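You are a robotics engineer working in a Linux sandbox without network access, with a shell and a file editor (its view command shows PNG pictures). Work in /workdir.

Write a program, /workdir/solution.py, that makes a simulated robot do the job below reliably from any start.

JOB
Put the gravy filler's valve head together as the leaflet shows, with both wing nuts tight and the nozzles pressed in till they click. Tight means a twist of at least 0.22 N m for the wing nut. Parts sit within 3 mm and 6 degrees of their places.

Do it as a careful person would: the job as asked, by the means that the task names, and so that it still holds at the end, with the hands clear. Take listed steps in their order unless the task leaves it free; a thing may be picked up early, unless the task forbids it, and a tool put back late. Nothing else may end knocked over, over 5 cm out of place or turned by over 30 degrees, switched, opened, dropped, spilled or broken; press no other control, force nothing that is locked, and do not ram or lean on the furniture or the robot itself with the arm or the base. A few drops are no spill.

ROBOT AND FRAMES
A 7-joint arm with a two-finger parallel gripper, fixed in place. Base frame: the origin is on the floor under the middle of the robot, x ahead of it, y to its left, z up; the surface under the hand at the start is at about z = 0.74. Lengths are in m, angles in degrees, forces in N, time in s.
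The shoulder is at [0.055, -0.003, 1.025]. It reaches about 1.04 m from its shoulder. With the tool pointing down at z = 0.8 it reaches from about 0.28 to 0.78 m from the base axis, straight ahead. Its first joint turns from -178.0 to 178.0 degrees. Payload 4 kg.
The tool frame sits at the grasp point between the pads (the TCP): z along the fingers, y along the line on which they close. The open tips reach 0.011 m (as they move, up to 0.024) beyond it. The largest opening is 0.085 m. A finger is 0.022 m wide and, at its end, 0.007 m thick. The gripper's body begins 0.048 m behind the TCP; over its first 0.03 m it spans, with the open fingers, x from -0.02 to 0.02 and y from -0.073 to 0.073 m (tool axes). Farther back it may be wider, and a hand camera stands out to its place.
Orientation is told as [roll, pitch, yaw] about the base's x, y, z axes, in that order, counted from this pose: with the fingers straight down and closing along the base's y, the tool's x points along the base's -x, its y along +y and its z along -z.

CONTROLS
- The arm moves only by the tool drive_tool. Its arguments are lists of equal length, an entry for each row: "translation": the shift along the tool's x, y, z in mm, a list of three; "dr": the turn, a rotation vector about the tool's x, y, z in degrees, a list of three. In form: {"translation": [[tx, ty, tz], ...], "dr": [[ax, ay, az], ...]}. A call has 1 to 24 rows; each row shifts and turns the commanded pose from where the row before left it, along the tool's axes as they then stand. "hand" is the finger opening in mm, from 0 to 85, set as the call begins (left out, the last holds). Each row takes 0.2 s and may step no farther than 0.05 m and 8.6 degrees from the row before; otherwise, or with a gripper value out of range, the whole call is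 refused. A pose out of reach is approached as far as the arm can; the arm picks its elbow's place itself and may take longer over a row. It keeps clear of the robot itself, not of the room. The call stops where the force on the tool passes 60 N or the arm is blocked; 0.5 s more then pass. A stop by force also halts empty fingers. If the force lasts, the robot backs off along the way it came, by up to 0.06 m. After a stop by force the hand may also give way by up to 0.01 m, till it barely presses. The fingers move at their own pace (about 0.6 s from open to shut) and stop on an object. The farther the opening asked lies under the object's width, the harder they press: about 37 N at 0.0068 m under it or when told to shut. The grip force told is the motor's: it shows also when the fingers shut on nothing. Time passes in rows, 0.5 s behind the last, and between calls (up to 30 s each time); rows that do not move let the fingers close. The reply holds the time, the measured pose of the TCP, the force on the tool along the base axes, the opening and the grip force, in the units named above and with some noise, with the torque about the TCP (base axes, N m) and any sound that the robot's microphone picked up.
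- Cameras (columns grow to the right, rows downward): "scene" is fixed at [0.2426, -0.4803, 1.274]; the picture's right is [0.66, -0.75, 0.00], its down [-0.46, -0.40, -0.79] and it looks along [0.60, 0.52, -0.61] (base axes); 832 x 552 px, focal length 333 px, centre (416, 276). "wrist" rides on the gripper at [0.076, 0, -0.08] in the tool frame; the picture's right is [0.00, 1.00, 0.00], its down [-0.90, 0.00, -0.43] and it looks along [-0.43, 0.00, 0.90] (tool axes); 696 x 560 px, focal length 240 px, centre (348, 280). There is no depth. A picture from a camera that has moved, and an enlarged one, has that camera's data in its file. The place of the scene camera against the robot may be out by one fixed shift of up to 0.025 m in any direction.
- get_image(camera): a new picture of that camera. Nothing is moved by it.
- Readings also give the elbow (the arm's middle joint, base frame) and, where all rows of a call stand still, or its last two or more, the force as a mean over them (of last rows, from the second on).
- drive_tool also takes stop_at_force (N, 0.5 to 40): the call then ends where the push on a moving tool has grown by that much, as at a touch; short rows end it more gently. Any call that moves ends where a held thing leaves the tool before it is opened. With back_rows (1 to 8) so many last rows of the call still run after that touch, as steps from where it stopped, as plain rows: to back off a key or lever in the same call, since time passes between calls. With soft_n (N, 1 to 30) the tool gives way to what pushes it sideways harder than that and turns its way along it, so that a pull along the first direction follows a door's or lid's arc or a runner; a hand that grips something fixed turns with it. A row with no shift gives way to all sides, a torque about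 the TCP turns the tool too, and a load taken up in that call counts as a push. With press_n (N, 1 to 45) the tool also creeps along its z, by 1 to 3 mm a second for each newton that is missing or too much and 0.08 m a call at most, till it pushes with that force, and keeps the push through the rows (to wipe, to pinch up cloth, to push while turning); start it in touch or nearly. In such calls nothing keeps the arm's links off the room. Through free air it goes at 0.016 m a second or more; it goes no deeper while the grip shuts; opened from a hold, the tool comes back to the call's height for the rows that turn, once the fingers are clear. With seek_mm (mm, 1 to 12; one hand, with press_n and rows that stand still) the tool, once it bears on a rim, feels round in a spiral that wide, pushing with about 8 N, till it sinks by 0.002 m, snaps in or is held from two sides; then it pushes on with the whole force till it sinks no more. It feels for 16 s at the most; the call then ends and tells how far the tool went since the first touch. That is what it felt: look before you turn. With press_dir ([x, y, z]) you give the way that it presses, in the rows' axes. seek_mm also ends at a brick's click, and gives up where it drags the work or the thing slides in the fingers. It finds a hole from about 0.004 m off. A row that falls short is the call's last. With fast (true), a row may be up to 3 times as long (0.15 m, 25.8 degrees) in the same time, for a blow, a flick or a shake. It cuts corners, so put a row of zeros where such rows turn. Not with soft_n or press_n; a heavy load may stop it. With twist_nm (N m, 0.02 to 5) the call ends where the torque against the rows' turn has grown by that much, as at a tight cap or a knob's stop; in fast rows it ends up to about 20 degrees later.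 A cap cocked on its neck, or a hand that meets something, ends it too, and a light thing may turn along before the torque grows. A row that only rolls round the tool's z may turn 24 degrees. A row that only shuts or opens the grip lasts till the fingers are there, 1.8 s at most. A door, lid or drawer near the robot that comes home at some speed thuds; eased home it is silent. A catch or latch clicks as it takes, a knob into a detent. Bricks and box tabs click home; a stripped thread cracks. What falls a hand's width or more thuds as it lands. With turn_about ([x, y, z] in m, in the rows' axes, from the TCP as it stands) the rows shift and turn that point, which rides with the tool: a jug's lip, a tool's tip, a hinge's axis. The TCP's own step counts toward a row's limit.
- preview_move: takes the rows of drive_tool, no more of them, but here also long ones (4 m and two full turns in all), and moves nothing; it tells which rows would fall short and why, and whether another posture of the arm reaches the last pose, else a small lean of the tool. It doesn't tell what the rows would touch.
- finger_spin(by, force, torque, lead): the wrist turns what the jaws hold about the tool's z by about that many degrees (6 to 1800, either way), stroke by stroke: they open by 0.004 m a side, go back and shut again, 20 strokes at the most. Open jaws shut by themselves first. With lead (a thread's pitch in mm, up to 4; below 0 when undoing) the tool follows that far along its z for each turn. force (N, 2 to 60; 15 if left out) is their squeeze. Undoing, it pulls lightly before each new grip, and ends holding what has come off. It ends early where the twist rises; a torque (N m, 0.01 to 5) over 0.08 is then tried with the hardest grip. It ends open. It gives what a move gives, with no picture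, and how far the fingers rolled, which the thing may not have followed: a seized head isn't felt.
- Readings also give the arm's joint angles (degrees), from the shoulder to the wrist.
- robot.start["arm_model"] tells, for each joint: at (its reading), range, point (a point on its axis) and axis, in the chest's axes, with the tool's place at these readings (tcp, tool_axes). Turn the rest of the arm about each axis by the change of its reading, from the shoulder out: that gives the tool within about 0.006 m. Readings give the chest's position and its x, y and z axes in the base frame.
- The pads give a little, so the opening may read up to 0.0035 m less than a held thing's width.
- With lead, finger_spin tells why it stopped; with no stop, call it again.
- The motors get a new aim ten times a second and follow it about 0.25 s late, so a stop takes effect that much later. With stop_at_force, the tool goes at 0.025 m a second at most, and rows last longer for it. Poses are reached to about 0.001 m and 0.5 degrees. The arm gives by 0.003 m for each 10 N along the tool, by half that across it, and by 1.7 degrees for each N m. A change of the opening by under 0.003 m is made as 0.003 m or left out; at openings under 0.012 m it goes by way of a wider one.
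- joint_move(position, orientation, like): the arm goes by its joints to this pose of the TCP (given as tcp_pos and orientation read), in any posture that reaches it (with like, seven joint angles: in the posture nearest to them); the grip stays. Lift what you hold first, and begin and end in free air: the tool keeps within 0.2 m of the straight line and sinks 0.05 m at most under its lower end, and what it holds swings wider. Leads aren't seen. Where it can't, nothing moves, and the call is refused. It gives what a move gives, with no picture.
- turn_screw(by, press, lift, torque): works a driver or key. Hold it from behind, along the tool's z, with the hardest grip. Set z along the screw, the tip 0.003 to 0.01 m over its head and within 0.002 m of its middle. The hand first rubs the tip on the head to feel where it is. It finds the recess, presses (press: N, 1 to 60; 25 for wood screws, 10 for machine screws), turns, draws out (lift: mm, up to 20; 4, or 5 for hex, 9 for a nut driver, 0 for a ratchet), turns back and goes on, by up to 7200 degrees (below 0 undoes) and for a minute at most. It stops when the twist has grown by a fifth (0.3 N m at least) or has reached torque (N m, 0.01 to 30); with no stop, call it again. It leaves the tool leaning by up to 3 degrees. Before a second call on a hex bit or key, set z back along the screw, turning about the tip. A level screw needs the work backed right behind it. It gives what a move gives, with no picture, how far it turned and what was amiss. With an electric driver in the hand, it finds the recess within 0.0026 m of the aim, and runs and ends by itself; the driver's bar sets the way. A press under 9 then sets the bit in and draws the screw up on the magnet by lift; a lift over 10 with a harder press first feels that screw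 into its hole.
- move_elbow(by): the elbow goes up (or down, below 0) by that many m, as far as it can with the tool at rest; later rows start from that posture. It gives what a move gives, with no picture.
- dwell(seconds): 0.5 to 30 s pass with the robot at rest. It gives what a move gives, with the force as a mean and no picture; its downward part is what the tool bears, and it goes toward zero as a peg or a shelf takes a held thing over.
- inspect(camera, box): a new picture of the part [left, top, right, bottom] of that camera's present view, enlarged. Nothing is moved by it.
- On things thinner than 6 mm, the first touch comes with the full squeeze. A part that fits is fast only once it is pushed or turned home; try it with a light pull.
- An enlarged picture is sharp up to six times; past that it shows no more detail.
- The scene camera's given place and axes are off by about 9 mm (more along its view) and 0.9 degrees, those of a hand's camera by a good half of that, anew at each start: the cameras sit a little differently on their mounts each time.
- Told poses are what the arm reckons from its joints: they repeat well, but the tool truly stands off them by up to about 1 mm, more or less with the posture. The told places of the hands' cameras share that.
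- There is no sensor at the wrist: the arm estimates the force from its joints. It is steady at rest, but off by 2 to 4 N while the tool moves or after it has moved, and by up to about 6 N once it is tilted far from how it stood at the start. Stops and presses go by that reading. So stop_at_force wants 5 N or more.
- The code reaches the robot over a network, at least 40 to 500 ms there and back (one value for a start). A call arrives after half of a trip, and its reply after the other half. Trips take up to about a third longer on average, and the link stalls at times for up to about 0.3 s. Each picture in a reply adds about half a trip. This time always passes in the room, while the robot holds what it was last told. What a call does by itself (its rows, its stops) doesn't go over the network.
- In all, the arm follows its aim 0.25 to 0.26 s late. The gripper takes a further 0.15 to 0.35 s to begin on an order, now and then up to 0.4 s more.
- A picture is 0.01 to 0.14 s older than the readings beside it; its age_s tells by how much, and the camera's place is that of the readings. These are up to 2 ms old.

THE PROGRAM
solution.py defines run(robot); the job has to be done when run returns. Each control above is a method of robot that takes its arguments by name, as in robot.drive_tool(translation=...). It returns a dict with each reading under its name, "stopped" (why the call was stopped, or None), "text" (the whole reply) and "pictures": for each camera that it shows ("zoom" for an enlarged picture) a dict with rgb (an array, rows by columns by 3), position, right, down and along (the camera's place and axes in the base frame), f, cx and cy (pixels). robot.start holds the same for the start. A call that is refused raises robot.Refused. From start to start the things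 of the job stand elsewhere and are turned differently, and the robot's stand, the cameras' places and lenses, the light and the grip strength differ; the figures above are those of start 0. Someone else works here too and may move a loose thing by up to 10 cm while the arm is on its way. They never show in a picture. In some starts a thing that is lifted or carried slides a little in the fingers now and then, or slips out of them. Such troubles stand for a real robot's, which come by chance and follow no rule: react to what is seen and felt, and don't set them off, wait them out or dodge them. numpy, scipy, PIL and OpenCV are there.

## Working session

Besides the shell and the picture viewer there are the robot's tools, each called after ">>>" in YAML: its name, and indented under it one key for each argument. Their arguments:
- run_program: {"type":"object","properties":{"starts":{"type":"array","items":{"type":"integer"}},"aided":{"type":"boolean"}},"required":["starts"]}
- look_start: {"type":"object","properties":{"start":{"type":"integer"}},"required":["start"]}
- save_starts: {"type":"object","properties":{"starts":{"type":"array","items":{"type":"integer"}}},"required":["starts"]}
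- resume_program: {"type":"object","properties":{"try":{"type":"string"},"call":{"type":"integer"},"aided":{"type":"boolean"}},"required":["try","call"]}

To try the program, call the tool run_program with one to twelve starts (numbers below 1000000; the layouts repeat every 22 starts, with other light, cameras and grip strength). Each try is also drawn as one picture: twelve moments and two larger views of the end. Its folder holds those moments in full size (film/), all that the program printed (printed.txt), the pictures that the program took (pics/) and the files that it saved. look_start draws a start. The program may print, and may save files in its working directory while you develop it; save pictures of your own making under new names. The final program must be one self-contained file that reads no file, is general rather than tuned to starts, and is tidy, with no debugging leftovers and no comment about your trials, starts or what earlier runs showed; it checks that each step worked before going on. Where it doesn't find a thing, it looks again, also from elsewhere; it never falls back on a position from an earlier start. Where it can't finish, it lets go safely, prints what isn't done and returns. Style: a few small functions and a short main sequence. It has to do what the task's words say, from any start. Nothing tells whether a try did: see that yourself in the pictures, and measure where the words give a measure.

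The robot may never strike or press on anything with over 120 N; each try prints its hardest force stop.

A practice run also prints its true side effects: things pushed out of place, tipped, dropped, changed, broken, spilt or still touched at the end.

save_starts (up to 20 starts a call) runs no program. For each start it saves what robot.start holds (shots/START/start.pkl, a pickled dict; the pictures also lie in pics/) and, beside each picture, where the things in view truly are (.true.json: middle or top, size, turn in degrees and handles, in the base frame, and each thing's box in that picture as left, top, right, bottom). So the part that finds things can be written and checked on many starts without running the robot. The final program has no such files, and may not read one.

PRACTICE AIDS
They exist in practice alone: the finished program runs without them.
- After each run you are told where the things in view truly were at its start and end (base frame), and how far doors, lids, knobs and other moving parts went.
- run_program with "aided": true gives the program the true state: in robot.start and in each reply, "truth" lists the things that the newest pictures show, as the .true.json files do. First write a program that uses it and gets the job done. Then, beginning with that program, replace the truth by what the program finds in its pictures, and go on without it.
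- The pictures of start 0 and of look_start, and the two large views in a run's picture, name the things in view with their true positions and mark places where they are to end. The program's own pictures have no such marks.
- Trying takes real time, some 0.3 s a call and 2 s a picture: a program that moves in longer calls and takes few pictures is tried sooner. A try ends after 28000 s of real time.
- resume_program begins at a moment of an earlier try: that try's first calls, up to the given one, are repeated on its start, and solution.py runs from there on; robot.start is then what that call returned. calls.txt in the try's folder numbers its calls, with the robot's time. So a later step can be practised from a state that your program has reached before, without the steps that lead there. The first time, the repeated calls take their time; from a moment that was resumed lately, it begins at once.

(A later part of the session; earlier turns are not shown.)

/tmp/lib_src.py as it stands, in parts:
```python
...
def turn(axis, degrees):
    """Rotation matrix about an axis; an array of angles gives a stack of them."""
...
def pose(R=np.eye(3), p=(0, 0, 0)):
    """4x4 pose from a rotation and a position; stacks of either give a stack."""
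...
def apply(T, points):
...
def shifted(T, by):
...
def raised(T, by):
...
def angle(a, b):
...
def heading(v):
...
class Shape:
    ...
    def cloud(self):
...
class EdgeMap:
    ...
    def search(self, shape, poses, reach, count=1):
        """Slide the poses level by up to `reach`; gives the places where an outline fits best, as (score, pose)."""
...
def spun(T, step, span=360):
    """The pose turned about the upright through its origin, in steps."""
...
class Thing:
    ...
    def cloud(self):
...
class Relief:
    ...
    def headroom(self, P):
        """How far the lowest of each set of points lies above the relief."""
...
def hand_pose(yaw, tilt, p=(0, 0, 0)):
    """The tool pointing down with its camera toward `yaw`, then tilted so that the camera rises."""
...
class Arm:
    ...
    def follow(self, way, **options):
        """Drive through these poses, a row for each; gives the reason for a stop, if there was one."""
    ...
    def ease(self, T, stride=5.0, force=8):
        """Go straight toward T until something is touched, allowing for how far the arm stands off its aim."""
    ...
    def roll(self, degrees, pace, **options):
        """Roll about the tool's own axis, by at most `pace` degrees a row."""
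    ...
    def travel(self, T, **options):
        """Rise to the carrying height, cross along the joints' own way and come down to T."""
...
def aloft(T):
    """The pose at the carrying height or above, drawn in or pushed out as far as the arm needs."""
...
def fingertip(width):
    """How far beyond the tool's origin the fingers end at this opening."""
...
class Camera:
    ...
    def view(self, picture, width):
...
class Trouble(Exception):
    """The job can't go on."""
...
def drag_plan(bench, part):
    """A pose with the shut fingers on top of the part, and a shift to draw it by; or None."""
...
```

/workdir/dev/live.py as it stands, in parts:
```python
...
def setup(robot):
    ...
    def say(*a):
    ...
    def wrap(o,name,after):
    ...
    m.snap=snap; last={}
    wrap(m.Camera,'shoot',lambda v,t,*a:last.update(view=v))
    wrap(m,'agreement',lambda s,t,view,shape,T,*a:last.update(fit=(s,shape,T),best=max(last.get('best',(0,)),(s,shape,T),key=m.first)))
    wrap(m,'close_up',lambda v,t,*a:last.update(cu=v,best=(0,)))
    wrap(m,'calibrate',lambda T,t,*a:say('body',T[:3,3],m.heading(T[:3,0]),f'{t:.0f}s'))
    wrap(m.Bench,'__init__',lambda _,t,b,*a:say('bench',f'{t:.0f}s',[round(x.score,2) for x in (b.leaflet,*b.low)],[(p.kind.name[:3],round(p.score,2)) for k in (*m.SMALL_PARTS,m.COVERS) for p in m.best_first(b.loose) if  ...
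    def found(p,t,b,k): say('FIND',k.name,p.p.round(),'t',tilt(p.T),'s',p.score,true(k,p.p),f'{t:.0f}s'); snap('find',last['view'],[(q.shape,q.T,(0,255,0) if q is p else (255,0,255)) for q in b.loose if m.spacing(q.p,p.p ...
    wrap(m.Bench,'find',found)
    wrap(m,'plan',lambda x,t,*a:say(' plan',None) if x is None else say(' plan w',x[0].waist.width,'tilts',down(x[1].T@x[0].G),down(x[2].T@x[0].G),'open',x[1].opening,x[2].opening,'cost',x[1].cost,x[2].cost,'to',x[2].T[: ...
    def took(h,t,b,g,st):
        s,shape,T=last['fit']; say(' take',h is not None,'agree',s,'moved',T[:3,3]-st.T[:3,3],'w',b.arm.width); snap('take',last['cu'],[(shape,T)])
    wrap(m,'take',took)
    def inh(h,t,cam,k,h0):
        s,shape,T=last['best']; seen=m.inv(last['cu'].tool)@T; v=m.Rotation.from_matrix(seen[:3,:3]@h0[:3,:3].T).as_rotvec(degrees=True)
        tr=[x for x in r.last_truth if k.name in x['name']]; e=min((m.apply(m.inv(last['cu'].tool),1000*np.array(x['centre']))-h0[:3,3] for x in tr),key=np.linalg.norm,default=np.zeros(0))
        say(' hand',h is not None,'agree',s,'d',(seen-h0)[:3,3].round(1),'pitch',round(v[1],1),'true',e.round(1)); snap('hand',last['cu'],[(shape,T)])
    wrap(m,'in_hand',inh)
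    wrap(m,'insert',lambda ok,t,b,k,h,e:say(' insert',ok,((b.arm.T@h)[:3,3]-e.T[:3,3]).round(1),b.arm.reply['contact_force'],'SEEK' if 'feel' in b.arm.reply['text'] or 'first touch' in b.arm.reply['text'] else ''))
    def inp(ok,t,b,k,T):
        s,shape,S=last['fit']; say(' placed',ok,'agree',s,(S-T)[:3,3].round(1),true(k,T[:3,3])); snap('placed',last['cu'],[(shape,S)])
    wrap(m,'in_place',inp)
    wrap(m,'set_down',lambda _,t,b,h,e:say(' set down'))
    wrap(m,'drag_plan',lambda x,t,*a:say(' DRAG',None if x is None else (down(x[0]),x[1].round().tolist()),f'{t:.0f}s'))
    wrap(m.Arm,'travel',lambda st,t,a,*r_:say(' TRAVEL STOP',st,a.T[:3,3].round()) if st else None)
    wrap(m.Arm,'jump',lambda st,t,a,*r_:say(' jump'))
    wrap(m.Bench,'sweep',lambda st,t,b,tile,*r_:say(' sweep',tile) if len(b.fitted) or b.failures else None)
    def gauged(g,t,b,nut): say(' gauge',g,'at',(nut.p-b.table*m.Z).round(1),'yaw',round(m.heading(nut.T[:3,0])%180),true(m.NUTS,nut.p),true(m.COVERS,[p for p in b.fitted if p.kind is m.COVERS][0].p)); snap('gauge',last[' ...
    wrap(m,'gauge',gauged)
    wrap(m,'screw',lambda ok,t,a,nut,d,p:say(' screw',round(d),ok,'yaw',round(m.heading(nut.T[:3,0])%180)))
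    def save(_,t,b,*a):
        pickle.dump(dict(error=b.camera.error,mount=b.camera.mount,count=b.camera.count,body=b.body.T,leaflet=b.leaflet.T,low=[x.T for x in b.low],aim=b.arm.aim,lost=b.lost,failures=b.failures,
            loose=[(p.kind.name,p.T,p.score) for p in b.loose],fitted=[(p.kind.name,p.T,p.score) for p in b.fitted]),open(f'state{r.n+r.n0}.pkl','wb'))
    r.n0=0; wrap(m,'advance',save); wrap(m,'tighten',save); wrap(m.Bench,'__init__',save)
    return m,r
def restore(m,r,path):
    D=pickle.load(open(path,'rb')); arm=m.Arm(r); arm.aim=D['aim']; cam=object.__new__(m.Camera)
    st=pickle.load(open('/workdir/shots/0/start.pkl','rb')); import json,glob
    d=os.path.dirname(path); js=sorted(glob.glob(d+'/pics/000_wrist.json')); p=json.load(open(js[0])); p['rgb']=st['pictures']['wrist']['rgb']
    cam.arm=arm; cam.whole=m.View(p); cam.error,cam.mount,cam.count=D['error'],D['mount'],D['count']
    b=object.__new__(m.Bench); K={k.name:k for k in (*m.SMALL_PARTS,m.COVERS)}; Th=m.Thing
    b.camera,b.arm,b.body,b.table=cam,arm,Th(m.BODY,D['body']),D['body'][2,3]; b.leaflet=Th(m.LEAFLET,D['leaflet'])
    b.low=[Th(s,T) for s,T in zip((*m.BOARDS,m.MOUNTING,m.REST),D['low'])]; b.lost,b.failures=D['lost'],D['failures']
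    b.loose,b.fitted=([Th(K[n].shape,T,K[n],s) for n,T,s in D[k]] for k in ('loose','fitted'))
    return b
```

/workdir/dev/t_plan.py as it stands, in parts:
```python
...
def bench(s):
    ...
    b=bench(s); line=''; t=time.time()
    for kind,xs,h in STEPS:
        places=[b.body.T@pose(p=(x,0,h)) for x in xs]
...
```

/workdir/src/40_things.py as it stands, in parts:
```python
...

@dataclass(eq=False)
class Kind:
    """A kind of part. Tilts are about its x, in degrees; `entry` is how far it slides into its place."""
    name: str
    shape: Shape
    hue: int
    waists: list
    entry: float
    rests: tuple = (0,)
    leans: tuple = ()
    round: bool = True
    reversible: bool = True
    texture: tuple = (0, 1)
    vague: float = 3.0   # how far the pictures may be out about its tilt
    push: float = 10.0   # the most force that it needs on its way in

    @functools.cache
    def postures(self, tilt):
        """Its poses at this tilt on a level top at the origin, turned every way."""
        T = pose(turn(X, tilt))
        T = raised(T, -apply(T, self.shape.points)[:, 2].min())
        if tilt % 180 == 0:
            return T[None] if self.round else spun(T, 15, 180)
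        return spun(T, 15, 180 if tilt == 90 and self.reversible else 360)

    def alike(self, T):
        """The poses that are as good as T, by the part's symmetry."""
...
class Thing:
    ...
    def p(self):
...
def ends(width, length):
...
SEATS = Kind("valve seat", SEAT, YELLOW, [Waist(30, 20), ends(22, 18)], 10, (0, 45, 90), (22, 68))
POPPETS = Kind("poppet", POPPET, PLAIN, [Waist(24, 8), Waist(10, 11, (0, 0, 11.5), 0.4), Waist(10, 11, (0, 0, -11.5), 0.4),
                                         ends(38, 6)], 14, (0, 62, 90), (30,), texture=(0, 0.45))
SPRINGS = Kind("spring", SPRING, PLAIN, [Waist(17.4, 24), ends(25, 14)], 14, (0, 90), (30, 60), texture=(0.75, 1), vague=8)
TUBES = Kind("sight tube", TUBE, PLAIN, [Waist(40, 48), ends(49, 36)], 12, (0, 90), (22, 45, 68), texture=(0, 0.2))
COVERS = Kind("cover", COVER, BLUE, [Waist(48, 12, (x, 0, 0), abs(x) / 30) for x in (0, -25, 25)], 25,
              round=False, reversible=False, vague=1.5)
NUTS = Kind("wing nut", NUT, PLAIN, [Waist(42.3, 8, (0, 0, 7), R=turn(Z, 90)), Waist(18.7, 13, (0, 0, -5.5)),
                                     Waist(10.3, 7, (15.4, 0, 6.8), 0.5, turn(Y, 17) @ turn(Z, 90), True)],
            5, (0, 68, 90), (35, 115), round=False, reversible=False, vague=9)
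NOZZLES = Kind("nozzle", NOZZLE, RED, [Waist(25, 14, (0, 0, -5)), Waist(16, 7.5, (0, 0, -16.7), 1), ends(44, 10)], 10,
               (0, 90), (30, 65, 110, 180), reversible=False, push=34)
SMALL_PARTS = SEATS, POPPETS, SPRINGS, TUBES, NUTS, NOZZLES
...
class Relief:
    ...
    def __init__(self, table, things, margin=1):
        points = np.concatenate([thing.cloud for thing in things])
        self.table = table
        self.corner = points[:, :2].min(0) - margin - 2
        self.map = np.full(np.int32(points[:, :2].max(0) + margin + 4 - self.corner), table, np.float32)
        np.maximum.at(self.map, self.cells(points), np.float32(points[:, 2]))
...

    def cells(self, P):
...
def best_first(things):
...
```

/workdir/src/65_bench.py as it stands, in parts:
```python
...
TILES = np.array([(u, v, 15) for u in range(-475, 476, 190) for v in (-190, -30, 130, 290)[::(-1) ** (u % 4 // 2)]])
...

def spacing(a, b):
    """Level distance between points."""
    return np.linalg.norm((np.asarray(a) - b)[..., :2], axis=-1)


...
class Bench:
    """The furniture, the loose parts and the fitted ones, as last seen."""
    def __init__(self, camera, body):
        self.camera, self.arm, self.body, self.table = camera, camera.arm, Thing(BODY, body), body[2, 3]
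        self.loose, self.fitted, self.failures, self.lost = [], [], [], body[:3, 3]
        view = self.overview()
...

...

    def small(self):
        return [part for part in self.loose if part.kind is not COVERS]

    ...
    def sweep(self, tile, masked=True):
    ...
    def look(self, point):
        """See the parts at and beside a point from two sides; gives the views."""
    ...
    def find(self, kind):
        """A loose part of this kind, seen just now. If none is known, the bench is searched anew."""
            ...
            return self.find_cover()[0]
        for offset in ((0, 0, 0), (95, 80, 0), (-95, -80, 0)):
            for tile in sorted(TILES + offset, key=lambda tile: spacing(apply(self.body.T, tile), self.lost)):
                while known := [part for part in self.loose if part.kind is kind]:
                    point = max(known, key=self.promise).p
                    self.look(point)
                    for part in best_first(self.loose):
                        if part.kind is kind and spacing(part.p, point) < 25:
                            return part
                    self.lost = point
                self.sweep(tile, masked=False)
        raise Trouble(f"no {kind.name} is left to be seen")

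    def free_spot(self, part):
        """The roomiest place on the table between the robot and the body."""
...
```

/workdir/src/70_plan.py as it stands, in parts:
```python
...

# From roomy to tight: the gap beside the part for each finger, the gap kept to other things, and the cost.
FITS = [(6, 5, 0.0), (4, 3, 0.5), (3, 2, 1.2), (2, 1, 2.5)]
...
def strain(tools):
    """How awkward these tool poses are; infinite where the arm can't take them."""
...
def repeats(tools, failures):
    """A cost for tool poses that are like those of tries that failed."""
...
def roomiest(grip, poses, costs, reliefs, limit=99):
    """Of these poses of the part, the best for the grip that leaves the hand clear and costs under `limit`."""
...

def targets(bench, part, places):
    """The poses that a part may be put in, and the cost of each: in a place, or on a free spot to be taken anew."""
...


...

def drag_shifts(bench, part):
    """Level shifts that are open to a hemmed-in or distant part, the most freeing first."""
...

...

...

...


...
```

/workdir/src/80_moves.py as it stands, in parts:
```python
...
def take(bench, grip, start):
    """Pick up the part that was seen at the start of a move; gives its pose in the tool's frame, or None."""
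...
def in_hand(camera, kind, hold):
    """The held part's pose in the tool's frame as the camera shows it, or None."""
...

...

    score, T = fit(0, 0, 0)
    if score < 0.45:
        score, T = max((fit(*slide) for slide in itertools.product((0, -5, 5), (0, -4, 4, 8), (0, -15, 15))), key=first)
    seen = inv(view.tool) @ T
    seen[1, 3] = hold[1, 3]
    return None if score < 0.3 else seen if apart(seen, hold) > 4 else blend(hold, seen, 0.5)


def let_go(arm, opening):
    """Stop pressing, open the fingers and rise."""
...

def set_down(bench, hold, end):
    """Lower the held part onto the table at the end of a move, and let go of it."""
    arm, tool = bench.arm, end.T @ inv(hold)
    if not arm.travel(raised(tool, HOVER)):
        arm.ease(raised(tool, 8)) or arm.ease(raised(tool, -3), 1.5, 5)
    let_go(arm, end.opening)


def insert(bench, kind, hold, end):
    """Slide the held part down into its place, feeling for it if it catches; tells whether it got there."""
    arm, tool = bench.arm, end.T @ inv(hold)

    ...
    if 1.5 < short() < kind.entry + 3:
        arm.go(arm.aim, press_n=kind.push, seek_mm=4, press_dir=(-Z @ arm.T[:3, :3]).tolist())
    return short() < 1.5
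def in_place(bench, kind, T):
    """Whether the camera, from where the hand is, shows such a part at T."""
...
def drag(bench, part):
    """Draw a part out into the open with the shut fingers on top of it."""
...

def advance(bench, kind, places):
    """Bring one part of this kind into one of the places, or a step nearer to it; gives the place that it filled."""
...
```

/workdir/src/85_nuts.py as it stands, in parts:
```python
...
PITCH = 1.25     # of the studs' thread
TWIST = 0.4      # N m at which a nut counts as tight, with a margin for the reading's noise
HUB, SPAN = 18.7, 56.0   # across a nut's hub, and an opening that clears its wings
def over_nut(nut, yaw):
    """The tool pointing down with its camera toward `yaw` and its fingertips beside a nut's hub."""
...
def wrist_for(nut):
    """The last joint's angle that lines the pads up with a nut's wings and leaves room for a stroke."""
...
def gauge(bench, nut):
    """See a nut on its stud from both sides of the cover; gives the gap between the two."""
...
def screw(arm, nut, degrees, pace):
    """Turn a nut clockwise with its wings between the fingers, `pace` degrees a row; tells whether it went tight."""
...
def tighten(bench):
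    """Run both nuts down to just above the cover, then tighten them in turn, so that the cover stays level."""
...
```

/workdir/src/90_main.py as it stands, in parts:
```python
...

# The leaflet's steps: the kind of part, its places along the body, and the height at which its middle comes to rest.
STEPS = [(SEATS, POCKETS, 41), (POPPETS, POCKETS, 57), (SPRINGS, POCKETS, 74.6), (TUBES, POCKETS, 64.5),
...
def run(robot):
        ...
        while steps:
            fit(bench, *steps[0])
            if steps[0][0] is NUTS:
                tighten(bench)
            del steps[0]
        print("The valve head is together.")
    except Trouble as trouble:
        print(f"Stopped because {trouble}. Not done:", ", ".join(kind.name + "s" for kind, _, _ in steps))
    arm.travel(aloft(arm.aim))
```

View /workdir/runs/021_start1/film.png

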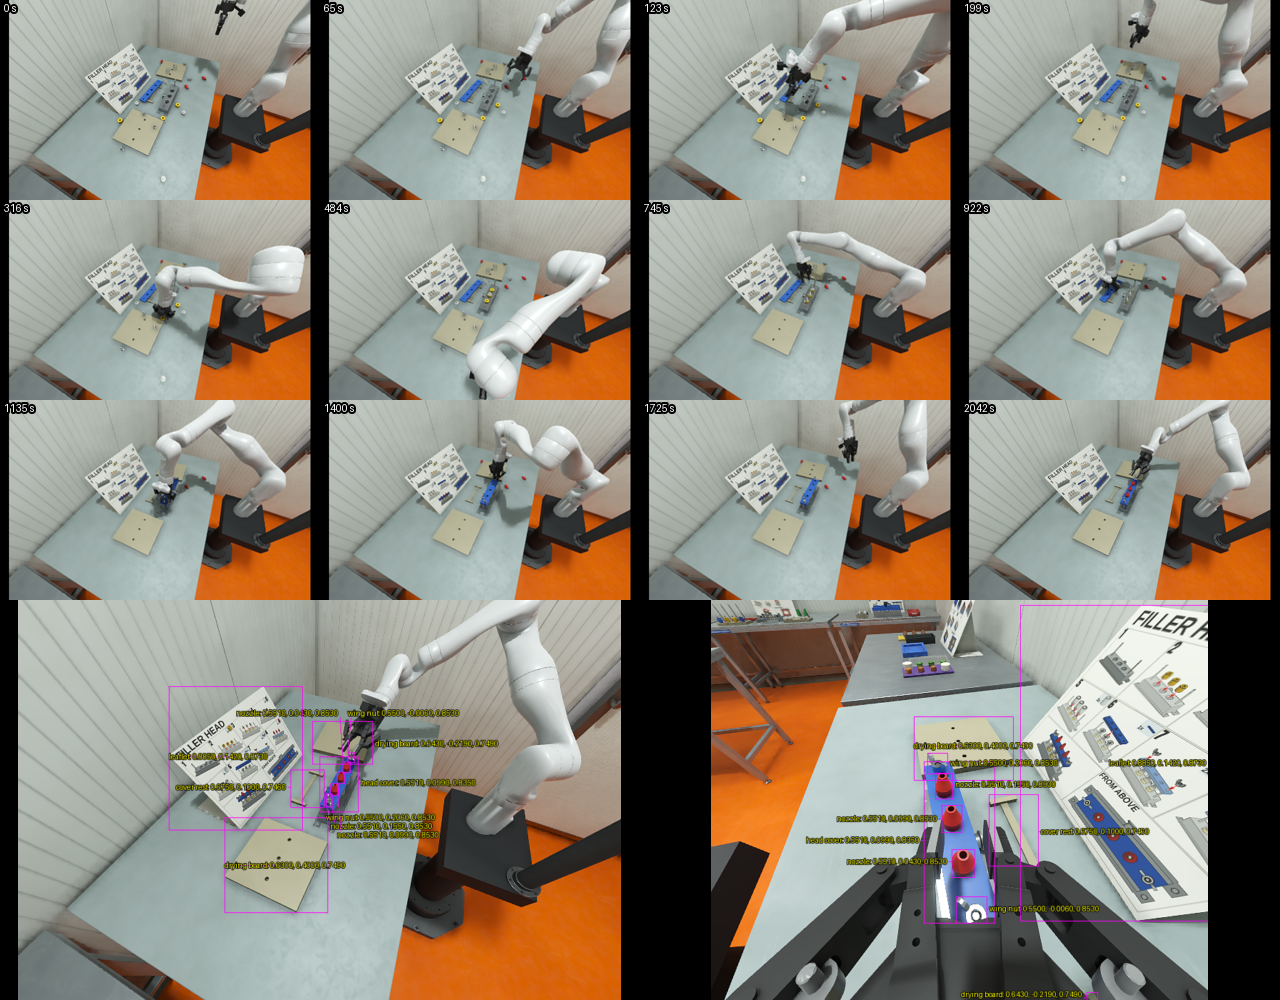

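```bash
cd /workdir && cat > dev/ed.py <<'EOF'
def sub(f,a,b,n=1):
    f='/workdir/'+f; s=open(f).read(); assert s.count(a)>=1,(f,a); open(f,'w').write(s.replace(a,b,n))
def cut(f,a,b,new):
    f='/workdir/'+f; s=open(f).read(); i=s.index(a); j=s.index(b,i) if b else len(s); open(f,'w').write(s[:i]+new+s[j:])
EOF
python - <<'EOF'
exec(open('/workdir/dev/ed.py').read())
sub('src/40_things.py','''    push: float = 10.0   # the most force that it needs on its way in
''','''    parks: tuple = ((0, 0), (90, 1))   # the tilts at which it may be set down to be taken anew, and the cost of each
''')
sub('src/40_things.py',', push=34)',')')
sub('src/40_things.py','reversible=False, vague=1.5)','reversible=False, vague=1.5, parks=())')
sub('src/40_things.py','reversible=False, vague=9)','reversible=False, vague=9, parks=((0, 0), (22, 0.5), (90, 5)))')
cut('src/70_plan.py','def targets','def drag_shifts','''def goals(kind, places):
    """Every pose in which such a part fills one of the places, and a cost of nothing for each."""
    turns = spun(np.eye(4), 30, 180 if kind is NUTS else 1)
    poses = np.concatenate([kind.alike(T @ R) for T in places for R in turns])
    return poses, np.zeros(len(poses))


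def parking(bench, part, places, reliefs):
    """Poses on free spots for a part that has to be taken anew, and what the way on from each costs."""
    kind, options = part.kind, []
    for spot, (tilt, extra) in itertools.product(bench.free_spots(part), kind.parks):
        for T in shifted(kind.postures(tilt)[::2], spot):
            rest = T if tilt > 45 else shifted(pose(turn(Z, heading(T[:3, 0]))) @ kind.postures(0)[0], spot)
            onward = plan(Thing(kind.shape, rest, kind), *goals(kind, places), reliefs, bench.failures)
            options += [(like, 1.5 + extra + min(onward.cost, 9)) for like in kind.alike(T)]
    return np.array([T for T, _ in options]).reshape(-1, 4, 4), np.array([cost for _, cost in options])


def plan(part, poses, costs, reliefs, failures):
    """The best move of a part to one of the poses, unlike the tries that failed."""
    choices, sources, best = grips(part.kind), part.kind.alike(part.T), Move()
    G = np.array([grip.G for grip in choices])[:, None]
    picks = strain(sources @ G) + np.array([[grip.weakness] for grip in choices])
    picks += repeats(sources @ G, failures)
    usable = np.flatnonzero(picks.min(1) < np.inf)
    puts = strain(poses @ G[usable]) + costs
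    puts[np.ix_([choices[i].waist.rough for i in usable], costs == 0)] = np.inf
    cheapest = puts.min(1, initial=np.inf)
    for n in np.argsort(picks[usable].min(1) + cheapest):
        grip = choices[usable[n]]
        start = roomiest(grip, sources, picks[usable[n]], reliefs, min(best.cost, 99) - cheapest[n])
        end = roomiest(grip, poses, puts[n], reliefs, min(best.cost, 99) - start.cost)
        if end.cost < np.inf:
            best = Move(grip, start, end, start.cost + end.cost)
    return best


def next_move(bench, part, places):
    """The best move of a part straight into a place, or else to where it can be taken anew."""
    reliefs = bench.reliefs(part)
    move = plan(part, *goals(part.kind, places), reliefs, bench.failures)
    if move.cost < 5:
        return move
    aside = plan(part, *parking(bench, part, places, reliefs), reliefs, bench.failures)
    return aside if aside.cost < move.cost else move


''')
sub('src/70_plan.py','''@functools.cache
def grips''','''@dataclass(eq=False)
class Move:
    grip: Grip = None
    start: Stop = None
    end: Stop = None
    cost: float = np.inf


@functools.cache
def grips''')
cut('src/70_plan.py','# From roomy','@dataclass','')
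sub('src/65_bench.py','''

def spacing''','''
# From roomy to tight: the gap beside a part for each finger, the gap kept to other things, and the cost.
FITS = [(6, 5, 0.0), (4, 3, 0.5), (3, 2, 1.2), (2, 1, 2.5)]


def spacing''')
sub('src/65_bench.py','''    def small(self):''','''    def reliefs(self, part):
        return [self.relief(margin, [part]) for _, margin, _ in FITS]

    def small(self):''')
cut('src/65_bench.py','    def free_spot',None,'''    def free_spots(self, part):
        """Three roomy places on the table between the robot and the body."""
        relief, chosen = self.relief(leaving=[part]), []
        room = ndimage.distance_transform_edt(relief.map <= self.table + 1)
        spots = apply(self.body.T, [(u, v, 0) for u in range(-420, 421, 20) for v in range(-150, -69, 20)])
        for spot in sorted(spots, key=lambda p: 0.3 * abs(np.hypot(*p[:2]) - 540) - min(room[relief.cells(p)], 80)):
            if room[relief.cells(spot)] > 35 and all(spacing(spot, other) > 110 for other in chosen):
                chosen.append(spot)
        return chosen[:3]
''')
sub('src/65_bench.py','self.lost = [], [], [], body[:3, 3]','self.last_seen = [], [], [], {}')
sub('src/65_bench.py','''        for offset in ((0, 0, 0), (95, 80, 0), (-95, -80, 0)):
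            for tile in sorted(TILES + offset, key=lambda tile: spacing(apply(self.body.T, tile), self.lost)):
                while known := [part for part in self.loose if part.kind is kind]:
                    point = max(known, key=self.promise).p
                    self.look(point)
                    for part in best_first(self.loose):
                        if part.kind is kind and spacing(part.p, point) < 25:
                            return part
                    self.lost = point
                self.sweep(tile, masked=False)
''','''        for offset in ((0, 0, 0), (95, 80, 0), (-95, -80, 0)):
            tiles = list(TILES + offset)
            while tiles:
                while known := [part for part in self.loose if part.kind is kind]:
                    point = max(known, key=self.promise).p
                    self.look(point)
                    for part in best_first(self.loose):
                        if part.kind is kind and spacing(part.p, point) < 25:
                            return part
                    self.last_seen[kind] = point
                tiles.sort(key=lambda tile: spacing(apply(self.body.T, tile), self.last_seen.get(kind, self.body.p)))
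                self.sweep(tiles.pop(0), masked=False)
''')
cut('src/80_moves.py','    score, T = fit(0, 0, 0)','    seen = inv(view.tool)','''    score, T = fit(0, 0, 0)
    if score < 0.45:
        slid = max((fit(*slide) for slide in itertools.product((0, -5, 5), (0, -4, 4, 8), (0, -15, 15))), key=first)
        score, T = slid if slid[0] > score + 0.12 else (score, T)
''')
sub('src/80_moves.py','return None if score < 0.3 else','return None if score < 0.24 else')
sub('src/80_moves.py','press_n=kind.push','press_n=10')
cut('src/80_moves.py','def advance',None,'''def deliver(bench, move, hold):
    """Carry the held part over its place, look at it and put it in; tells whether it got there."""
    arm, kind = bench.arm, move.grip.kind
    if arm.travel(raised(move.end.T @ inv(hold), HOVER)):
        return False
    seen = in_hand(bench.camera, kind, hold)
    return seen is not None and insert(bench, kind, seen, move.end)


def way_back(bench, part, move, places):
    """Where to set down a held part that didn't get into its place: on a free spot, else where it came from."""
    reliefs = bench.reliefs(part)
    poses, costs = parking(bench, part, places, reliefs)
    end = roomiest(move.grip, poses, strain(poses @ move.grip.G) + costs, reliefs)
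    return end if end.cost < np.inf else move.start


def advance(bench, part, places):
    """Bring a part into one of the places, or a step nearer to it; tells whether it is seen in a place."""
    arm, move = bench.arm, next_move(bench, part, places)
    if move.cost == np.inf:
        return drag(bench, part)
    hold, end, width = take(bench, move.grip, move.start), move.end, move.grip.waist.width
    if hold is None:
        bench.failures.append(move.start.T @ move.grip.G)
        return False
    if any(gap(T, end.T) < 1 for T in places):
        if deliver(bench, move, hold):
            let_go(arm, end.opening)
            part.T = end.T
            return in_place(bench, part.kind, end.T)
        end = way_back(bench, part, move, places)
    if arm.width > width - 4 and set_down(bench, hold, end):
        part.T = end.T
    else:
        part.T = arm.T @ hold
        let_go(arm, end.opening)
    return False


def fills(part, place):
    return gap(part.T, place) < 2.5 and angle(part.T[:3, 2], Z) % (172 if part.kind.reversible else 360) < 8


def fit(bench, kind, xs, height):
    """Bring a part of this kind into each of its places."""
    places = [bench.body.T @ pose(p=(x, 0, height)) for x in xs]
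    for _ in range(8 + 6 * len(xs)):
        part = bench.find(kind)
        if any(fills(part, T) for T in places) or advance(bench, part, places):
            bench.loose.remove(part)
            bench.fitted.append(part)
            places = [T for T in places if not fills(part, T)]
            if not places:
                return
        else:
            bench.last_seen[kind] = part.p
    raise Trouble(f"a {kind.name} won't go into its place")
''')
cut('src/80_moves.py','def set_down','def insert','''def set_down(bench, hold, end):
    """Lower the held part onto the table at the end of a move and let go of it; tells whether it got there."""
    arm, tool = bench.arm, end.T @ inv(hold)
    if arm.travel(raised(tool, HOVER)):
        return False
    arm.ease(raised(tool, 8)) or arm.ease(raised(tool, -3), 1.5, 5)
    let_go(arm, end.opening)
    return True


''')
open('/workdir/src/85_nuts.py','a').write('''

# ---------------------------------------------------------------- the nozzles

NOZZLE_TOP = 135.0   # above the table, once it is home


def press_home(bench):
    """Press on each nozzle with the shut fingertips till it clicks, and feel that it is down."""
    arm = bench.arm
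    for nozzle in [part for part in bench.fitted if part.kind is NOZZLES]:
        tool = hand_pose(heading(nozzle.p), 0, np.r_[nozzle.p[:2], bench.table + NOZZLE_TOP + fingertip(0)])
        arm.travel(raised(tool, 20), hand=0)
        for force in (25, 35, 45):
            arm.ease(tool, 2, 6)
            arm.follow([arm.aim] * 10, press_n=force)
            home = arm.T[2, 3] < tool[2, 3] + 2
            arm.go(raised(tool, 20), stride=10)
            if home:
                break
        else:
            raise Trouble("a nozzle doesn't click home")
''')
cut('src/90_main.py','# The leaflet','def run','''# The leaflet's steps: the kind of part, its places along the body, the height at which its middle comes to rest,
# and what makes it fast.
STEPS = [(SEATS, POCKETS, 41, None), (POPPETS, POCKETS, 57, None), (SPRINGS, POCKETS, 74.6, None),
         (TUBES, POCKETS, 64.5, None), (COVERS, [0], 95, None), (NUTS, STUDS, 121, tighten),
         (NOZZLES, POCKETS, 118.5, press_home)]


''')
sub('src/90_main.py','''            fit(bench, *steps[0])
            if steps[0][0] is NUTS:
                tighten(bench)
''','''            kind, xs, height, fasten = steps[0]
            fit(bench, kind, xs, height)
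            if fasten:
                fasten(bench)
''')
sub('src/90_main.py','for kind, _, _ in steps','for kind, *_ in steps')
sub('src/40_things.py','ends(44, 10)], 10,','ends(44, 10)], 5,')
cut('dev/live.py',"    wrap(m,'plan',","    def took","""    def planned(x,t,*a): say(' plan',None) if x.grip is None else say(' plan w',x.grip.waist.width,'tilts',down(x.start.T@x.grip.G),down(x.end.T@x.grip.G),'open',x.start.opening,x.end.opening,'cost',x.start.cost,x.end.cost,'to',x.end.T[:3,3].round(),tilt(x.end.T),f'{t:.0f}s')
    wrap(m,'next_move',planned)
""")
sub('dev/live.py',"lost=b.lost,","")
sub('dev/live.py',"b.lost,b.failures=D['lost'],D['failures']","b.last_seen,b.failures={},D['failures']")
sub('dev/live.py',"wrap(m,'advance',save)","of=m.Bench.find; m.Bench.find=lambda b,k:(save(0,0,b),of(b,k))[1]; wrap(m,'fit',save)")
sub('dev/live.py',"wrap(m,'set_down',lambda _,t,b,h,e:say(' set down'))","wrap(m,'set_down',lambda ok,t,b,h,e:say(' set down',ok))")
EOF
ls runs/021_start1/state*; sed -n '1,3p;815,817p' runs/021_start1/calls.txt
cat > solution.py <<'EOF'
import sys; sys.path.insert(0,'/workdir/dev')
from live import setup,restore
import shutil
def run(robot):
    shutil.copy('/workdir/runs/020_start1/pics/000_wrist.json','/workdir/runs/021_start1/pics/000_wrist.json')
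    m,r=setup(robot); b=restore(m,r,'/workdir/runs/021_start1/state815.pkl'); r.n0=815; a=b.arm
    m.fit(b,*m.STEPS[6][:3]); m.press_home(b)
    A,B=[p for p in b.fitted if p.kind is m.NUTS]
    for tw in (0.3,0.5,0.7,0.9,1.1,1.4):
        m.TWIST=tw; m.screw(a,A,60,2.5)
    m.gauge(b,A); m.gauge(b,B)
    w=m.wrist_for(B); T=m.over_nut(B,m.heading(B.p)+w); a.travel(m.raised(T,30),hand=56); a.ease(T); a.grip(8)
    for i in range(30):
        a.roll(-2,2); r.dwell(seconds=0.5)
    a.grip(56); a.travel(m.aloft(a.aim)); m.gauge(b,B)
EOF
```

```text
runs/021_start1/state815.pkl
runs/021_start1/state841.pkl
runs/021_start1/state863.pkl
runs/021_start1/state893.pkl
runs/021_start1/state920.pkl
runs/021_start1/state946.pkl
1 8.4 s joint_move
2 9.8 s drive_tool
3 11.5 s dwell
815 1705.9 s inspect
816 1710.9 s drive_tool
817 1712.6 s dwell
```

```bash
cd /workdir && python - <<'EOF'
exec(open('/workdir/dev/ed.py').read())
cut('dev/t_plan.py',"    for kind,xs,h in STEPS:",None,'''    for kind,xs,h,_ in STEPS:
        places=[b.body.T@pose(p=(x,0,h)) for x in xs]
        for part in [p for p in b.loose if p.kind is kind]:
            goal=None
            for n in range(4):
                r=next_move(b,part,places); tl=round(angle(part.T[:3,2],Z))
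                if r.grip is None:
                    w=drag_plan(b,part); line+=f' [{kind.name[:3]} t{tl} r{np.hypot(*part.p[:2]):.0f} {"NONE" if w is None else "drag"}]'
                    if w is None: break
                    part.T=shifted(part.T,w[1]); continue
                g,a,e=r.grip,r.start,r.end; goal=[P for P in places if gap(P,e.T)<1]; c=a.cost if not goal else r.cost
                ta,te=angle(-(a.T@g.G)[:3,2],Z),angle(-(e.T@g.G)[:3,2],Z); t2=angle(e.T[:3,2],Z)%179
                if not goal or c>4: line+=f" {kind.name[:3]} {c:.1f}"+('' if goal else 'u' if t2<2 else 'r' if t2<30 else 'L')+(f"(t{tl} w{g.waist.width:.0f} {ta:.0f}/{te:.0f} o{a.opening-g.waist.width:.0f}/{e.opening-g.waist.width:.0f})" if c>3.5 else '')
                part.T=e.T
                if goal: break
                if kind is NUTS and t2>80: part.T=raised(e.T@pose(turn(Z,17)),0)
                if kind is NUTS and 2<t2<30: part.T=shifted(pose(turn(Z,heading(e.T[:3,0])))@kind.postures(0)[0],np.r_[e.T[:2,3],b.table])
            else: line+=' LOOP'
            places=[P for P in places if P is not (goal[0] if goal else places[0])]
            b.loose.remove(part); b.fitted.append(part) if goal else None
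    print(s,f'{time.time()-t:.0f}s',line,flush=True)
''')
EOF
ls /tmp/close*.pkl | wc -l; OMP_NUM_THREADS=1 nohup python dev/t_plan.py x $(seq 0 21) > /tmp/plan.log 2>&1 &
```

```text
22
```

>>> resume_program:
  try: "runs/021_start1"
  call: 815
  aided: true

```text
start 1: the program ran to its end; ended at 2259 s after 266 calls; force stops 0; side effects: none; picture: runs/022_start1/film.png
truly, at the start (base frame, m): valve seat middle [0.77, 0.398, 0.751], turned 96.0 degrees; valve seat middle [0.528, 0.274, 0.751], turned -129.0 degrees; valve seat middle [0.473, 0.135, 0.751], turned -153.0 degrees; poppet middle [0.404, 0.571, 0.759], turned -166.0 degrees; poppet middle [0.419, 0.179, 0.759], turned -41.0 degrees; poppet middle [0.741, 0.239, 0.759], turned -16.0 degrees; spring middle [0.661, 0.536, 0.753], turned -17.0 degrees; spring middle [0.65, 0.303, 0.771], turned 32.0 degrees; spring middle [0.548, 0.357, 0.771], turned 162.0 degrees; sight tube middle [0.634, -0.05, 0.76], turned -117.0 degrees; sight tube middle [0.661, -0.158, 0.783], turned -116.0 degrees; sight tube middle [0.62, -0.228, 0.783], turned 98.0 degrees; head cover middle [0.7, 0.085, 0.758], turned 82.0 degrees; wing nut middle [0.463, -0.17, 0.749], turned 25.0 degrees; wing nut middle [0.557, -0.337, 0.767], turned -9.0 degrees; nozzle middle [0.354, -0.23, 0.752], turned -35.0 degrees
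truly, at the end (base frame, m): spring middle [0.551, 0.043, 0.815], turned 138.0 degrees; head cover middle [0.551, 0.099, 0.835], turned 90.0 degrees; wing nut middle [0.55, -0.006, 0.853], turned -21.0 degrees; wing nut middle [0.55, 0.206, 0.853], turned 83.0 degrees; nozzle middle [0.551, 0.156, 0.853], turned -89.0 degrees; nozzle middle [0.551, 0.099, 0.853], turned -34.0 degrees; nozzle middle [0.551, 0.044, 0.853], turned -104.0 degrees; cover rest middle [0.675, 0.1, 0.746], turned -90.0 degrees; drying board middle [0.643, -0.219, 0.749], turned -86.0 degrees; leaflet middle [0.885, 0.142, 0.873], turned -94.0 degrees; drying board middle [0.63, 0.4, 0.749], turned -90.0 degrees
```

```bash
cd /workdir; cut -c1-130 runs/022_start1/log.txt | grep -v FIND; python - <<'EOF'
import re
L=open('runs/022_start1/trace.txt').read().split('\n')
for i,l in enumerate(L):
    if re.search('twist_nm|press_n|heard',l):
        g=re.search(r"^(\d+).*?(\{.*\}) p(\[.*?\]) o(\[.*?\]) F(\[.*?\]) M(\[.*?\]) w(\S+) g\S+ q\[.*?\](.*)",l).groups(); print(g[0],g[1][15:],g[2],g[3],g[4],g[5],g[6],g[7][:60])
print([ (re.search(r"o\[.*?, .*?, (.*?)\]",l)[1],re.search(r"M\[.*?, .*?, (.*?)\]",l)[1]) for l in L if 'dwell' in l and "0.5" in l.split('p[')[0]])
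EOF
cat /tmp/plan.log
```

```text
c6  plan w 25 tilts 45 45 open 37 37 cost 1.22 0.56 to [550.0, 156.0, 858.0] 0 1s
c14  take True agree 0.55 moved [-0.07, 0.1, 0.03] w 24.8
c18  hand True agree 0.78 d [-0.2, -0.2, 0.0] pitch 0.1 true [-0.7, -0.2, -0.0]
c21  insert True [0.7, 1.1, -1.1] [4.1, -7.7, 9.6] SEEK
c26  placed True agree 0.39 [0.4, 0.1, 0.0] true[-0.3, 1.1, -1.3] t5
c32  plan w 44 tilts 15 0 open 56 56 cost 2.84 4.28 to [440.0, -200.0, 752.0] 90 24s
c40  take True agree 0.4 moved [0.1, 0.08, 0.01] w 44.3
c47  set down True
c53  plan w 25 tilts 45 45 open 37 37 cost 1.22 0.56 to [550.0, 100.0, 858.0] 0 1s
c61  take True agree 0.67 moved [-0.15, 0.23, 0.04] w 24.5
c66  hand True agree 0.8 d [-0.4, -0.1, -0.2] pitch -0.3 true [-1.2, -0.1, -0.5]
c69  insert True [1.2, -0.4, -1.0] [1.3, -0.5, -0.9] SEEK
c74  placed True agree 0.74 [0.7, 0.2, -0.0] true[0.8, -0.9, -1.3] t1
c80  plan w 25 tilts 30 60 open 37 37 cost 2.28 1.0 to [550.0, 44.0, 858.0] 0 1s
c88  take True agree 0.8 moved [-0.1, -0.04, -0.01] w 24.8
c92  hand True agree 0.82 d [-0.4, -0.1, -0.3] pitch 0.0 true [-1.1, 0.1, -0.5]
c94  insert True [1.0, -0.3, 0.9] [1.2, -0.1, -0.8] 
c99  placed True agree 0.78 [0.9, 0.2, 0.1] true[0.8, -0.9, 1.7] t0
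c126  screw 60 True yaw 91
c135  screw 60 True yaw 89
c144  screw 60 True yaw 84
c153  screw 60 True yaw 62
c162  screw 60 True yaw 46
c171  screw 60 True yaw 37
c180  gauge 0.64 at [550.1, 205.9, 114.2] yaw 83 true[-0.1, 0.1, -0.9] t0 true[0.8, -0.9, 0.2] t0
c190  gauge 0.46 at [550.1, -6.1, 113.9] yaw 129 true[-0.1, 0.1, -0.7] t0 true[0.8, -0.9, 0.2] t0
c266  gauge 0.09 at [550.3, -6.1, 114.1] yaw 158 true[-0.3, 0.1, -0.8] t0 true[0.8, -0.9, 0.2] t0
21  1, 'press_n': 10, 'seek_mm': 4, 'press_dir': [-0.71, -0.0, 0.7]} [551.6, 142.1, 866.3] [0.6, 44.9, -86.7] [4.1, -7.7, 9.6] [0.04, -0.19, 0.03] 24.8  the tool went since the first touch: [0.0006, 0.0016, -0.00
69  1, 'press_n': 10, 'seek_mm': 4, 'press_dir': [-0.71, -0.0, 0.71]} [551.6, 84.9, 866.6] [-1.0, 45.2, -90.6] [1.3, -0.5, -0.9] [0.43, -0.11, 0.12] 24.5  the tool went since the first touch: [0.0006, -0.0001, -0.0
103  10, 'press_n': 25} [553.1, 157.3, 903.3] [-0.2, 0.9, -164.1] [-0.4, 0.1, 25.1] [-0.17, 0.37, -0.12] 0.0  
106  10, 'press_n': 35} [550.6, 151.9, 899.7] [0.3, 0.3, -164.4] [-5.7, -7.2, 34.9] [0.2, 0.3, -0.02] 0.0  heard: snap
111  10, 'press_n': 25} [549.9, 100.6, 899.7] [-0.3, -0.1, -169.7] [-6.5, -1.4, 25.4] [0.0, 0.36, -0.03] 0.0  heard: snap
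116  10, 'press_n': 25} [550.4, 43.9, 899.6] [-0.2, 0.3, -175.5] [-7.1, 0.4, 25.5] [0.02, -0.02, -0.02] 0.0  heard: snap
124  24, 'twist_nm': 0.3} [550.7, 206.0, 868.8] [0.1, -0.2, -86.4] [0.7, -0.1, -1.1] [-0.11, -0.14, 0.18] 18.4  stopped in row 13: the torque grew by the amount asked; the
133  24, 'twist_nm': 0.5} [550.7, 206.1, 870.1] [0.1, -0.2, -88.7] [1.3, -0.3, 0.9] [0.1, 0.15, 0.44] 18.7  stopped in row 3: the torque grew by the amount asked; the 
142  24, 'twist_nm': 0.7} [550.6, 205.9, 869.6] [0.3, -0.3, -93.2] [1.0, -0.5, 1.2] [0.2, -0.12, 0.76] 18.7  stopped in row 3: the torque grew by the amount asked; the 
151  24, 'twist_nm': 0.9} [550.6, 205.7, 868.4] [0.3, -0.4, -114.9] [-0.2, -0.6, 2.0] [0.06, -0.14, 1.09] 22.0  stopped in row 11: the torque grew by the amount asked; the
160  24, 'twist_nm': 1.1} [550.6, 206.2, 868.5] [0.3, 0.0, -131.8] [1.3, -0.8, 1.4] [0.11, 0.05, 1.21] 24.8  stopped in row 8: the torque grew by the amount asked; the 
169  24, 'twist_nm': 1.4} [550.4, 205.9, 868.7] [0.3, -0.1, -139.9] [0.8, -0.2, -1.5] [0.2, 0.06, 1.32] 25.9  stopped in row 5: the torque grew by the amount asked; the 
[('130.7', '0.03'), ('132.8', '0.14'), ('134.9', '0.12'), ('137.0', '-0.11'), ('139.4', '-0.02'), ('141.1', '0.02'), ('143.1', '-0.03'), ('144.9', '0.16'), ('147.3', '0.25'), ('149.0', '-0.05'), ('151.1', '-0.1'), ('152.7', '-0.12'), ('154.5', '-0.44'), ('156.6', '-0.24'), ('158.3', '-0.26'), ('160.3', '-0.41'), ('161.9', '-0.54'), ('163.9', '-0.6'), ('166.2', '-0.64'), ('168.1', '-0.52'), ('170.1', '-0.34'), ('171.9', '-0.52'), ('174.3', '-0.28'), ('176.2', '-0.35'), ('178.2', '-0.49'), ('-179.9', '-0.29'), ('-177.8', '-0.4'), ('-175.7', '-0.58'), ('-173.6', '-0.44'), ('-171.7', '-0.32')]
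[1419, 2059, 1415, 907, 5221, 2653, 2586]
0 143s  win 0.9L win 2.4r noz 2.1L noz 0.4L noz 1.9L
1 53s  sig 1.6u noz 2.8L [noz t90 r468 drag] noz 5.7(t90 w25 37/52 o12/4)
2 34s  [win t90 r849 drag] [win t90 r810 drag] [win t90 r798 drag] [win t90 r788 drag] LOOP [win t90 r640 drag] [win t90 r641 drag] [win t90 r648 drag] [win t90 r646 drag] LOOP [noz t90 r846 drag] [noz t90 r818 drag] [noz t90 r810 drag] [noz t90 r806 drag] LOOP
3 59s  win 0.8r win 3.1L win 2.4r [noz t90 r708 drag] [noz t90 r668 drag] [noz t90 r646 drag] [noz t90 r646 drag] LOOP
4 261s  val 0.8L val 1.3u spr 0.6L [win t90 r840 drag] [win t90 r818 drag] win 5.6r(t90 w10 16/61 o4/12) noz 0.6L
5 67s  win 3.0L win 2.4r noz 0.4L [noz t90 r787 drag] [noz t90 r747 drag] [noz t90 r708 drag] [noz t90 r668 drag] LOOP
6 292s  val 2.0L val 1.4u win 1.9r win 0.9r [noz t90 r884 drag]
7 327s  val 3.6L(t90 w22 15/0 o6/12) val 1.3u [win t71 r579 drag] win 2.6u noz 0.4L
8 241s  val 1.2u val 1.0u [win t73 r835 drag] win 5.5u(t73 w10 49/28 o4/12) [noz t90 r944 drag] noz 3.0L noz 0.4L
9 273s  val 1.0u val 1.3u sig 0.8L win 1.5L win 2.4r [noz t90 r967 drag] [noz t90 r934 drag] noz 1.6L noz 0.4L
10 161s  pop 1.0u sig 1.4u win 2.4r noz 0.6L
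11 86s  win 1.6r win 1.3r noz 0.4L noz 0.4L [noz t90 r620 drag] [noz t90 r640 drag] [noz t90 r649 drag] [noz t90 r648 drag] LOOP
12 144s  val 2.4u [win t0 r770 drag] [win t90 r771 drag] [win t90 r801 drag] [win t90 r803 drag] [win t90 r801 drag] LOOP noz 0.9L
```

```bash
cd /workdir && cat > /tmp/t.py <<'EOF'
import sys; sys.argv=['x']; sys.path.insert(0,'/workdir/dev')
from t_plan import *
for s in (2,3,5,11,12):
    b=bench(s)
    for p in b.loose:
        if p.kind in (NUTS,NOZZLES): print(s,p.kind.name,p.p.round(1),'r',round(np.hypot(*p.p[:2])),'t',round(angle(p.T[:3,2],Z)),'roll',round(np.degrees(np.arcsin(p.T[2,0]))),'low',round(p.cloud[:,2].min()-b.table,1),round(p.score,2),'over',round(float(b.relief(0,[p]).headroom(p.cloud)),1))
    print([x.round().tolist() for x in b.free_spots(p)])
EOF
OMP_NUM_THREADS=1 python /tmp/t.py; tail -n +15 /tmp/plan.log
```

```text
2 wing nut [ 806.4 -266.9  744.5] r 849 t 90 roll -6 low -5.3 0.54 over -5.3
2 nozzle [683.  -52.9 752.7] r 685 t 90 roll 1 low -0.0 0.67 over -0.0
2 wing nut [617.2 170.5 749.7] r 640 t 90 roll -1 low -0.0 0.69 over -0.0
2 nozzle [ 533.7 -398.3  752.7] r 666 t 90 roll 0 low -0.0 0.66 over -0.0
2 nozzle [ 815.  -227.6  752.7] r 846 t 90 roll 0 low -0.0 0.6 over -0.0
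[[440.0, -319.0, 740.0], [400.0, 401.0, 740.0], [440.0, -119.0, 740.0]]
3 nozzle [ 416.  -209.1  752.7] r 466 t 90 roll 1 low -0.0 0.8 over -0.0
3 wing nut [ 631.4 -273.1  767.7] r 688 t 90 roll -3 low 18.0 0.71 over -0.0
3 wing nut [477.4 -77.4 749.6] r 484 t 90 roll -2 low -0.0 0.69 over -0.0
3 nozzle [ 411.5 -335.3  752.7] r 531 t 90 roll 0 low -0.0 0.75 over -0.0
3 nozzle [ 540.6 -457.2  752.7] r 708 t 90 roll 0 low -0.0 0.74 over 0.0
[[420.0, 340.0, 740.0], [440.0, -420.0, 740.0], [420.0, 120.0, 740.0]]
5 wing nut [ 562.2 -532.8  768. ] r 775 t 90 roll 3 low 17.9 0.64 over -0.1
5 wing nut [ 487.6 -340.9  750. ] r 595 t 90 roll -2 low -0.0 0.7 over -0.0
5 nozzle [ 802.7 -440.8  753. ] r 916 t 90 roll 0 low -0.0 0.74 over -0.0
5 nozzle [ 367.2 -491.9  753. ] r 614 t 90 roll 0 low -0.0 0.6 over -0.0
5 nozzle [ 473.7 -628.5  753. ] r 787 t 90 roll 0 low -0.0 0.6 over -0.0
[[399.0, -381.0, 740.0], [420.0, -261.0, 740.0], [420.0, 219.0, 740.0]]
11 nozzle [ 369.3 -120.4  752.7] r 388 t 90 roll -1 low -0.0 0.8 over -0.0
11 wing nut [ 528.6 -166.3  767.6] r 554 t 90 roll 1 low 18.0 0.67 over 0.0
11 wing nut [ 703.4 -120.3  749.7] r 714 t 90 roll 3 low -0.0 0.68 over -0.0
11 nozzle [744.5 -23.6 752.7] r 745 t 90 roll 0 low -0.0 0.67 over -0.0
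11 nozzle [ 471.5 -402.7  752.7] r 620 t 90 roll 0 low -0.0 0.64 over -0.0
[[400.0, 369.0, 740.0], [420.0, 249.0, 740.0], [401.0, -351.0, 740.0]]
12 wing nut [-112.2 -761.8  752.7] r 770 t 0 roll 0 low 0.0 0.7 over -0.1
12 wing nut [ -46.9 -769.1  749.6] r 771 t 90 roll 2 low -0.0 0.7 over -0.0
12 nozzle [ 193.9 -391.6  752.7] r 437 t 90 roll 1 low -0.0 0.7 over -0.0
12 nozzle [ -95.9 -444.1  752.7] r 454 t 90 roll 0 low -0.0 0.71 over -0.0
12 nozzle [  25.5 -507.7  752.7] r 508 t 90 roll 0 low -0.0 0.59 over -0.0
[[340.0, -419.0, 740.0], [-220.0, -440.0, 740.0], [460.0, -399.0, 740.0]]
13 35s  win 2.4L win 2.4r
```

```bash
cd /workdir && cat > /tmp/t.py <<'EOF'
import sys; sys.argv=['x']; sys.path.insert(0,'/workdir/dev')
from t_plan import *
b=bench(11); p=[p for p in b.loose if p.kind is NOZZLES][2]; places=[b.body.T@pose(p=(56,0,120))]
rel=b.reliefs(p); r=plan(p,*goals(p.kind,places),rel,[]); print(r.cost, p.T.round(2))
r=next_move(b,p,places); print(r.cost)
print([ (q.kind.name,q.p.round()) for q in b.loose if spacing(q.p,p.p)<150])
EOF
OMP_NUM_THREADS=1 python /tmp/t.py; tail -n +16 /tmp/plan.log
```

```text
2.7552043819751635 [[   0.45   -0.      0.89  471.45]
 [   0.89   -0.     -0.45 -402.68]
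 [   0.      1.      0.    752.66]
 [   0.      0.      0.      1.  ]]
2.7552043819751635
[('sight tube', array([ 477., -299.,  765.])), ('nozzle', array([ 471., -403.,  753.]))]
```

```bash
cd /workdir && pkill -f t_plan.py; python - <<'EOF'
exec(open('/workdir/dev/ed.py').read())
sub('src/40_things.py','''points[:, :2].min(0) - margin - 2
        self.map = np.full(np.int32(points[:, :2].max(0) + margin + 4 - self.corner)''','''points[:, :2].min(0) - 85
        self.map = np.full(np.int32(points[:, :2].max(0) + 85 - self.corner)''')
sub('src/90_main.py','118.5','120')
sub('src/40_things.py','ends(44, 10)], 5,','ends(44, 10)], 3.5,')
sub('src/85_nuts.py','TWIST = 0.4 ','TWIST = 0.5 ')
EOF
(OMP_NUM_THREADS=1 nohup python dev/t_plan.py x 12 2 14 17 20 3 5 11 13 21 7 > /tmp/plan1.log 2>&1 &) ; (OMP_NUM_THREADS=1 nohup python dev/t_plan.py x 15 16 18 19 8 4 6 9 1 0 10 > /tmp/plan2.log 2>&1 &); sleep 560; cat /tmp/plan1.log /tmp/plan2.log
```

```text
[1419, 2059, 1415, 907, 5221, 2653, 2586]
12 168s  val 2.4u [win t0 r770 drag] [win t90 r771 drag] [win t90 r801 drag] [win t90 r803 drag] [win t90 r801 drag] LOOP noz 0.9L
2 124s  [win t90 r849 drag] [win t90 r810 drag] [win t90 r798 drag] [win t90 r788 drag] LOOP [win t90 r640 drag] [win t90 r641 drag] win 3.6L(t90 w10 23/22 o6/12) win 2.4r LOOP noz 0.5L
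14 170s  val 0.8u spr 0.4L [cov t19 r626 drag] [cov t19 r643 drag] [cov t19 r642 drag] [cov t19 r643 drag] LOOP win 2.4r win 1.9r noz 0.6L noz 2.2L
[1419, 2059, 1415, 907, 5221, 2653, 2586]
15 37s  win 1.9r
16 69s  win 2.4r win 2.1L win 2.4r noz 0.4L
18 64s  sig 1.9L noz 0.4L noz 0.7L
19 141s  val 1.3u spr 0.6L win 2.4r noz 0.4L noz 4.0(t90 w25 45/45 o6/12)
8 196s  val 1.2u val 1.0u [win t73 r835 drag] win 2.5u [noz t90 r944 drag] noz 3.0L noz 0.4L
```

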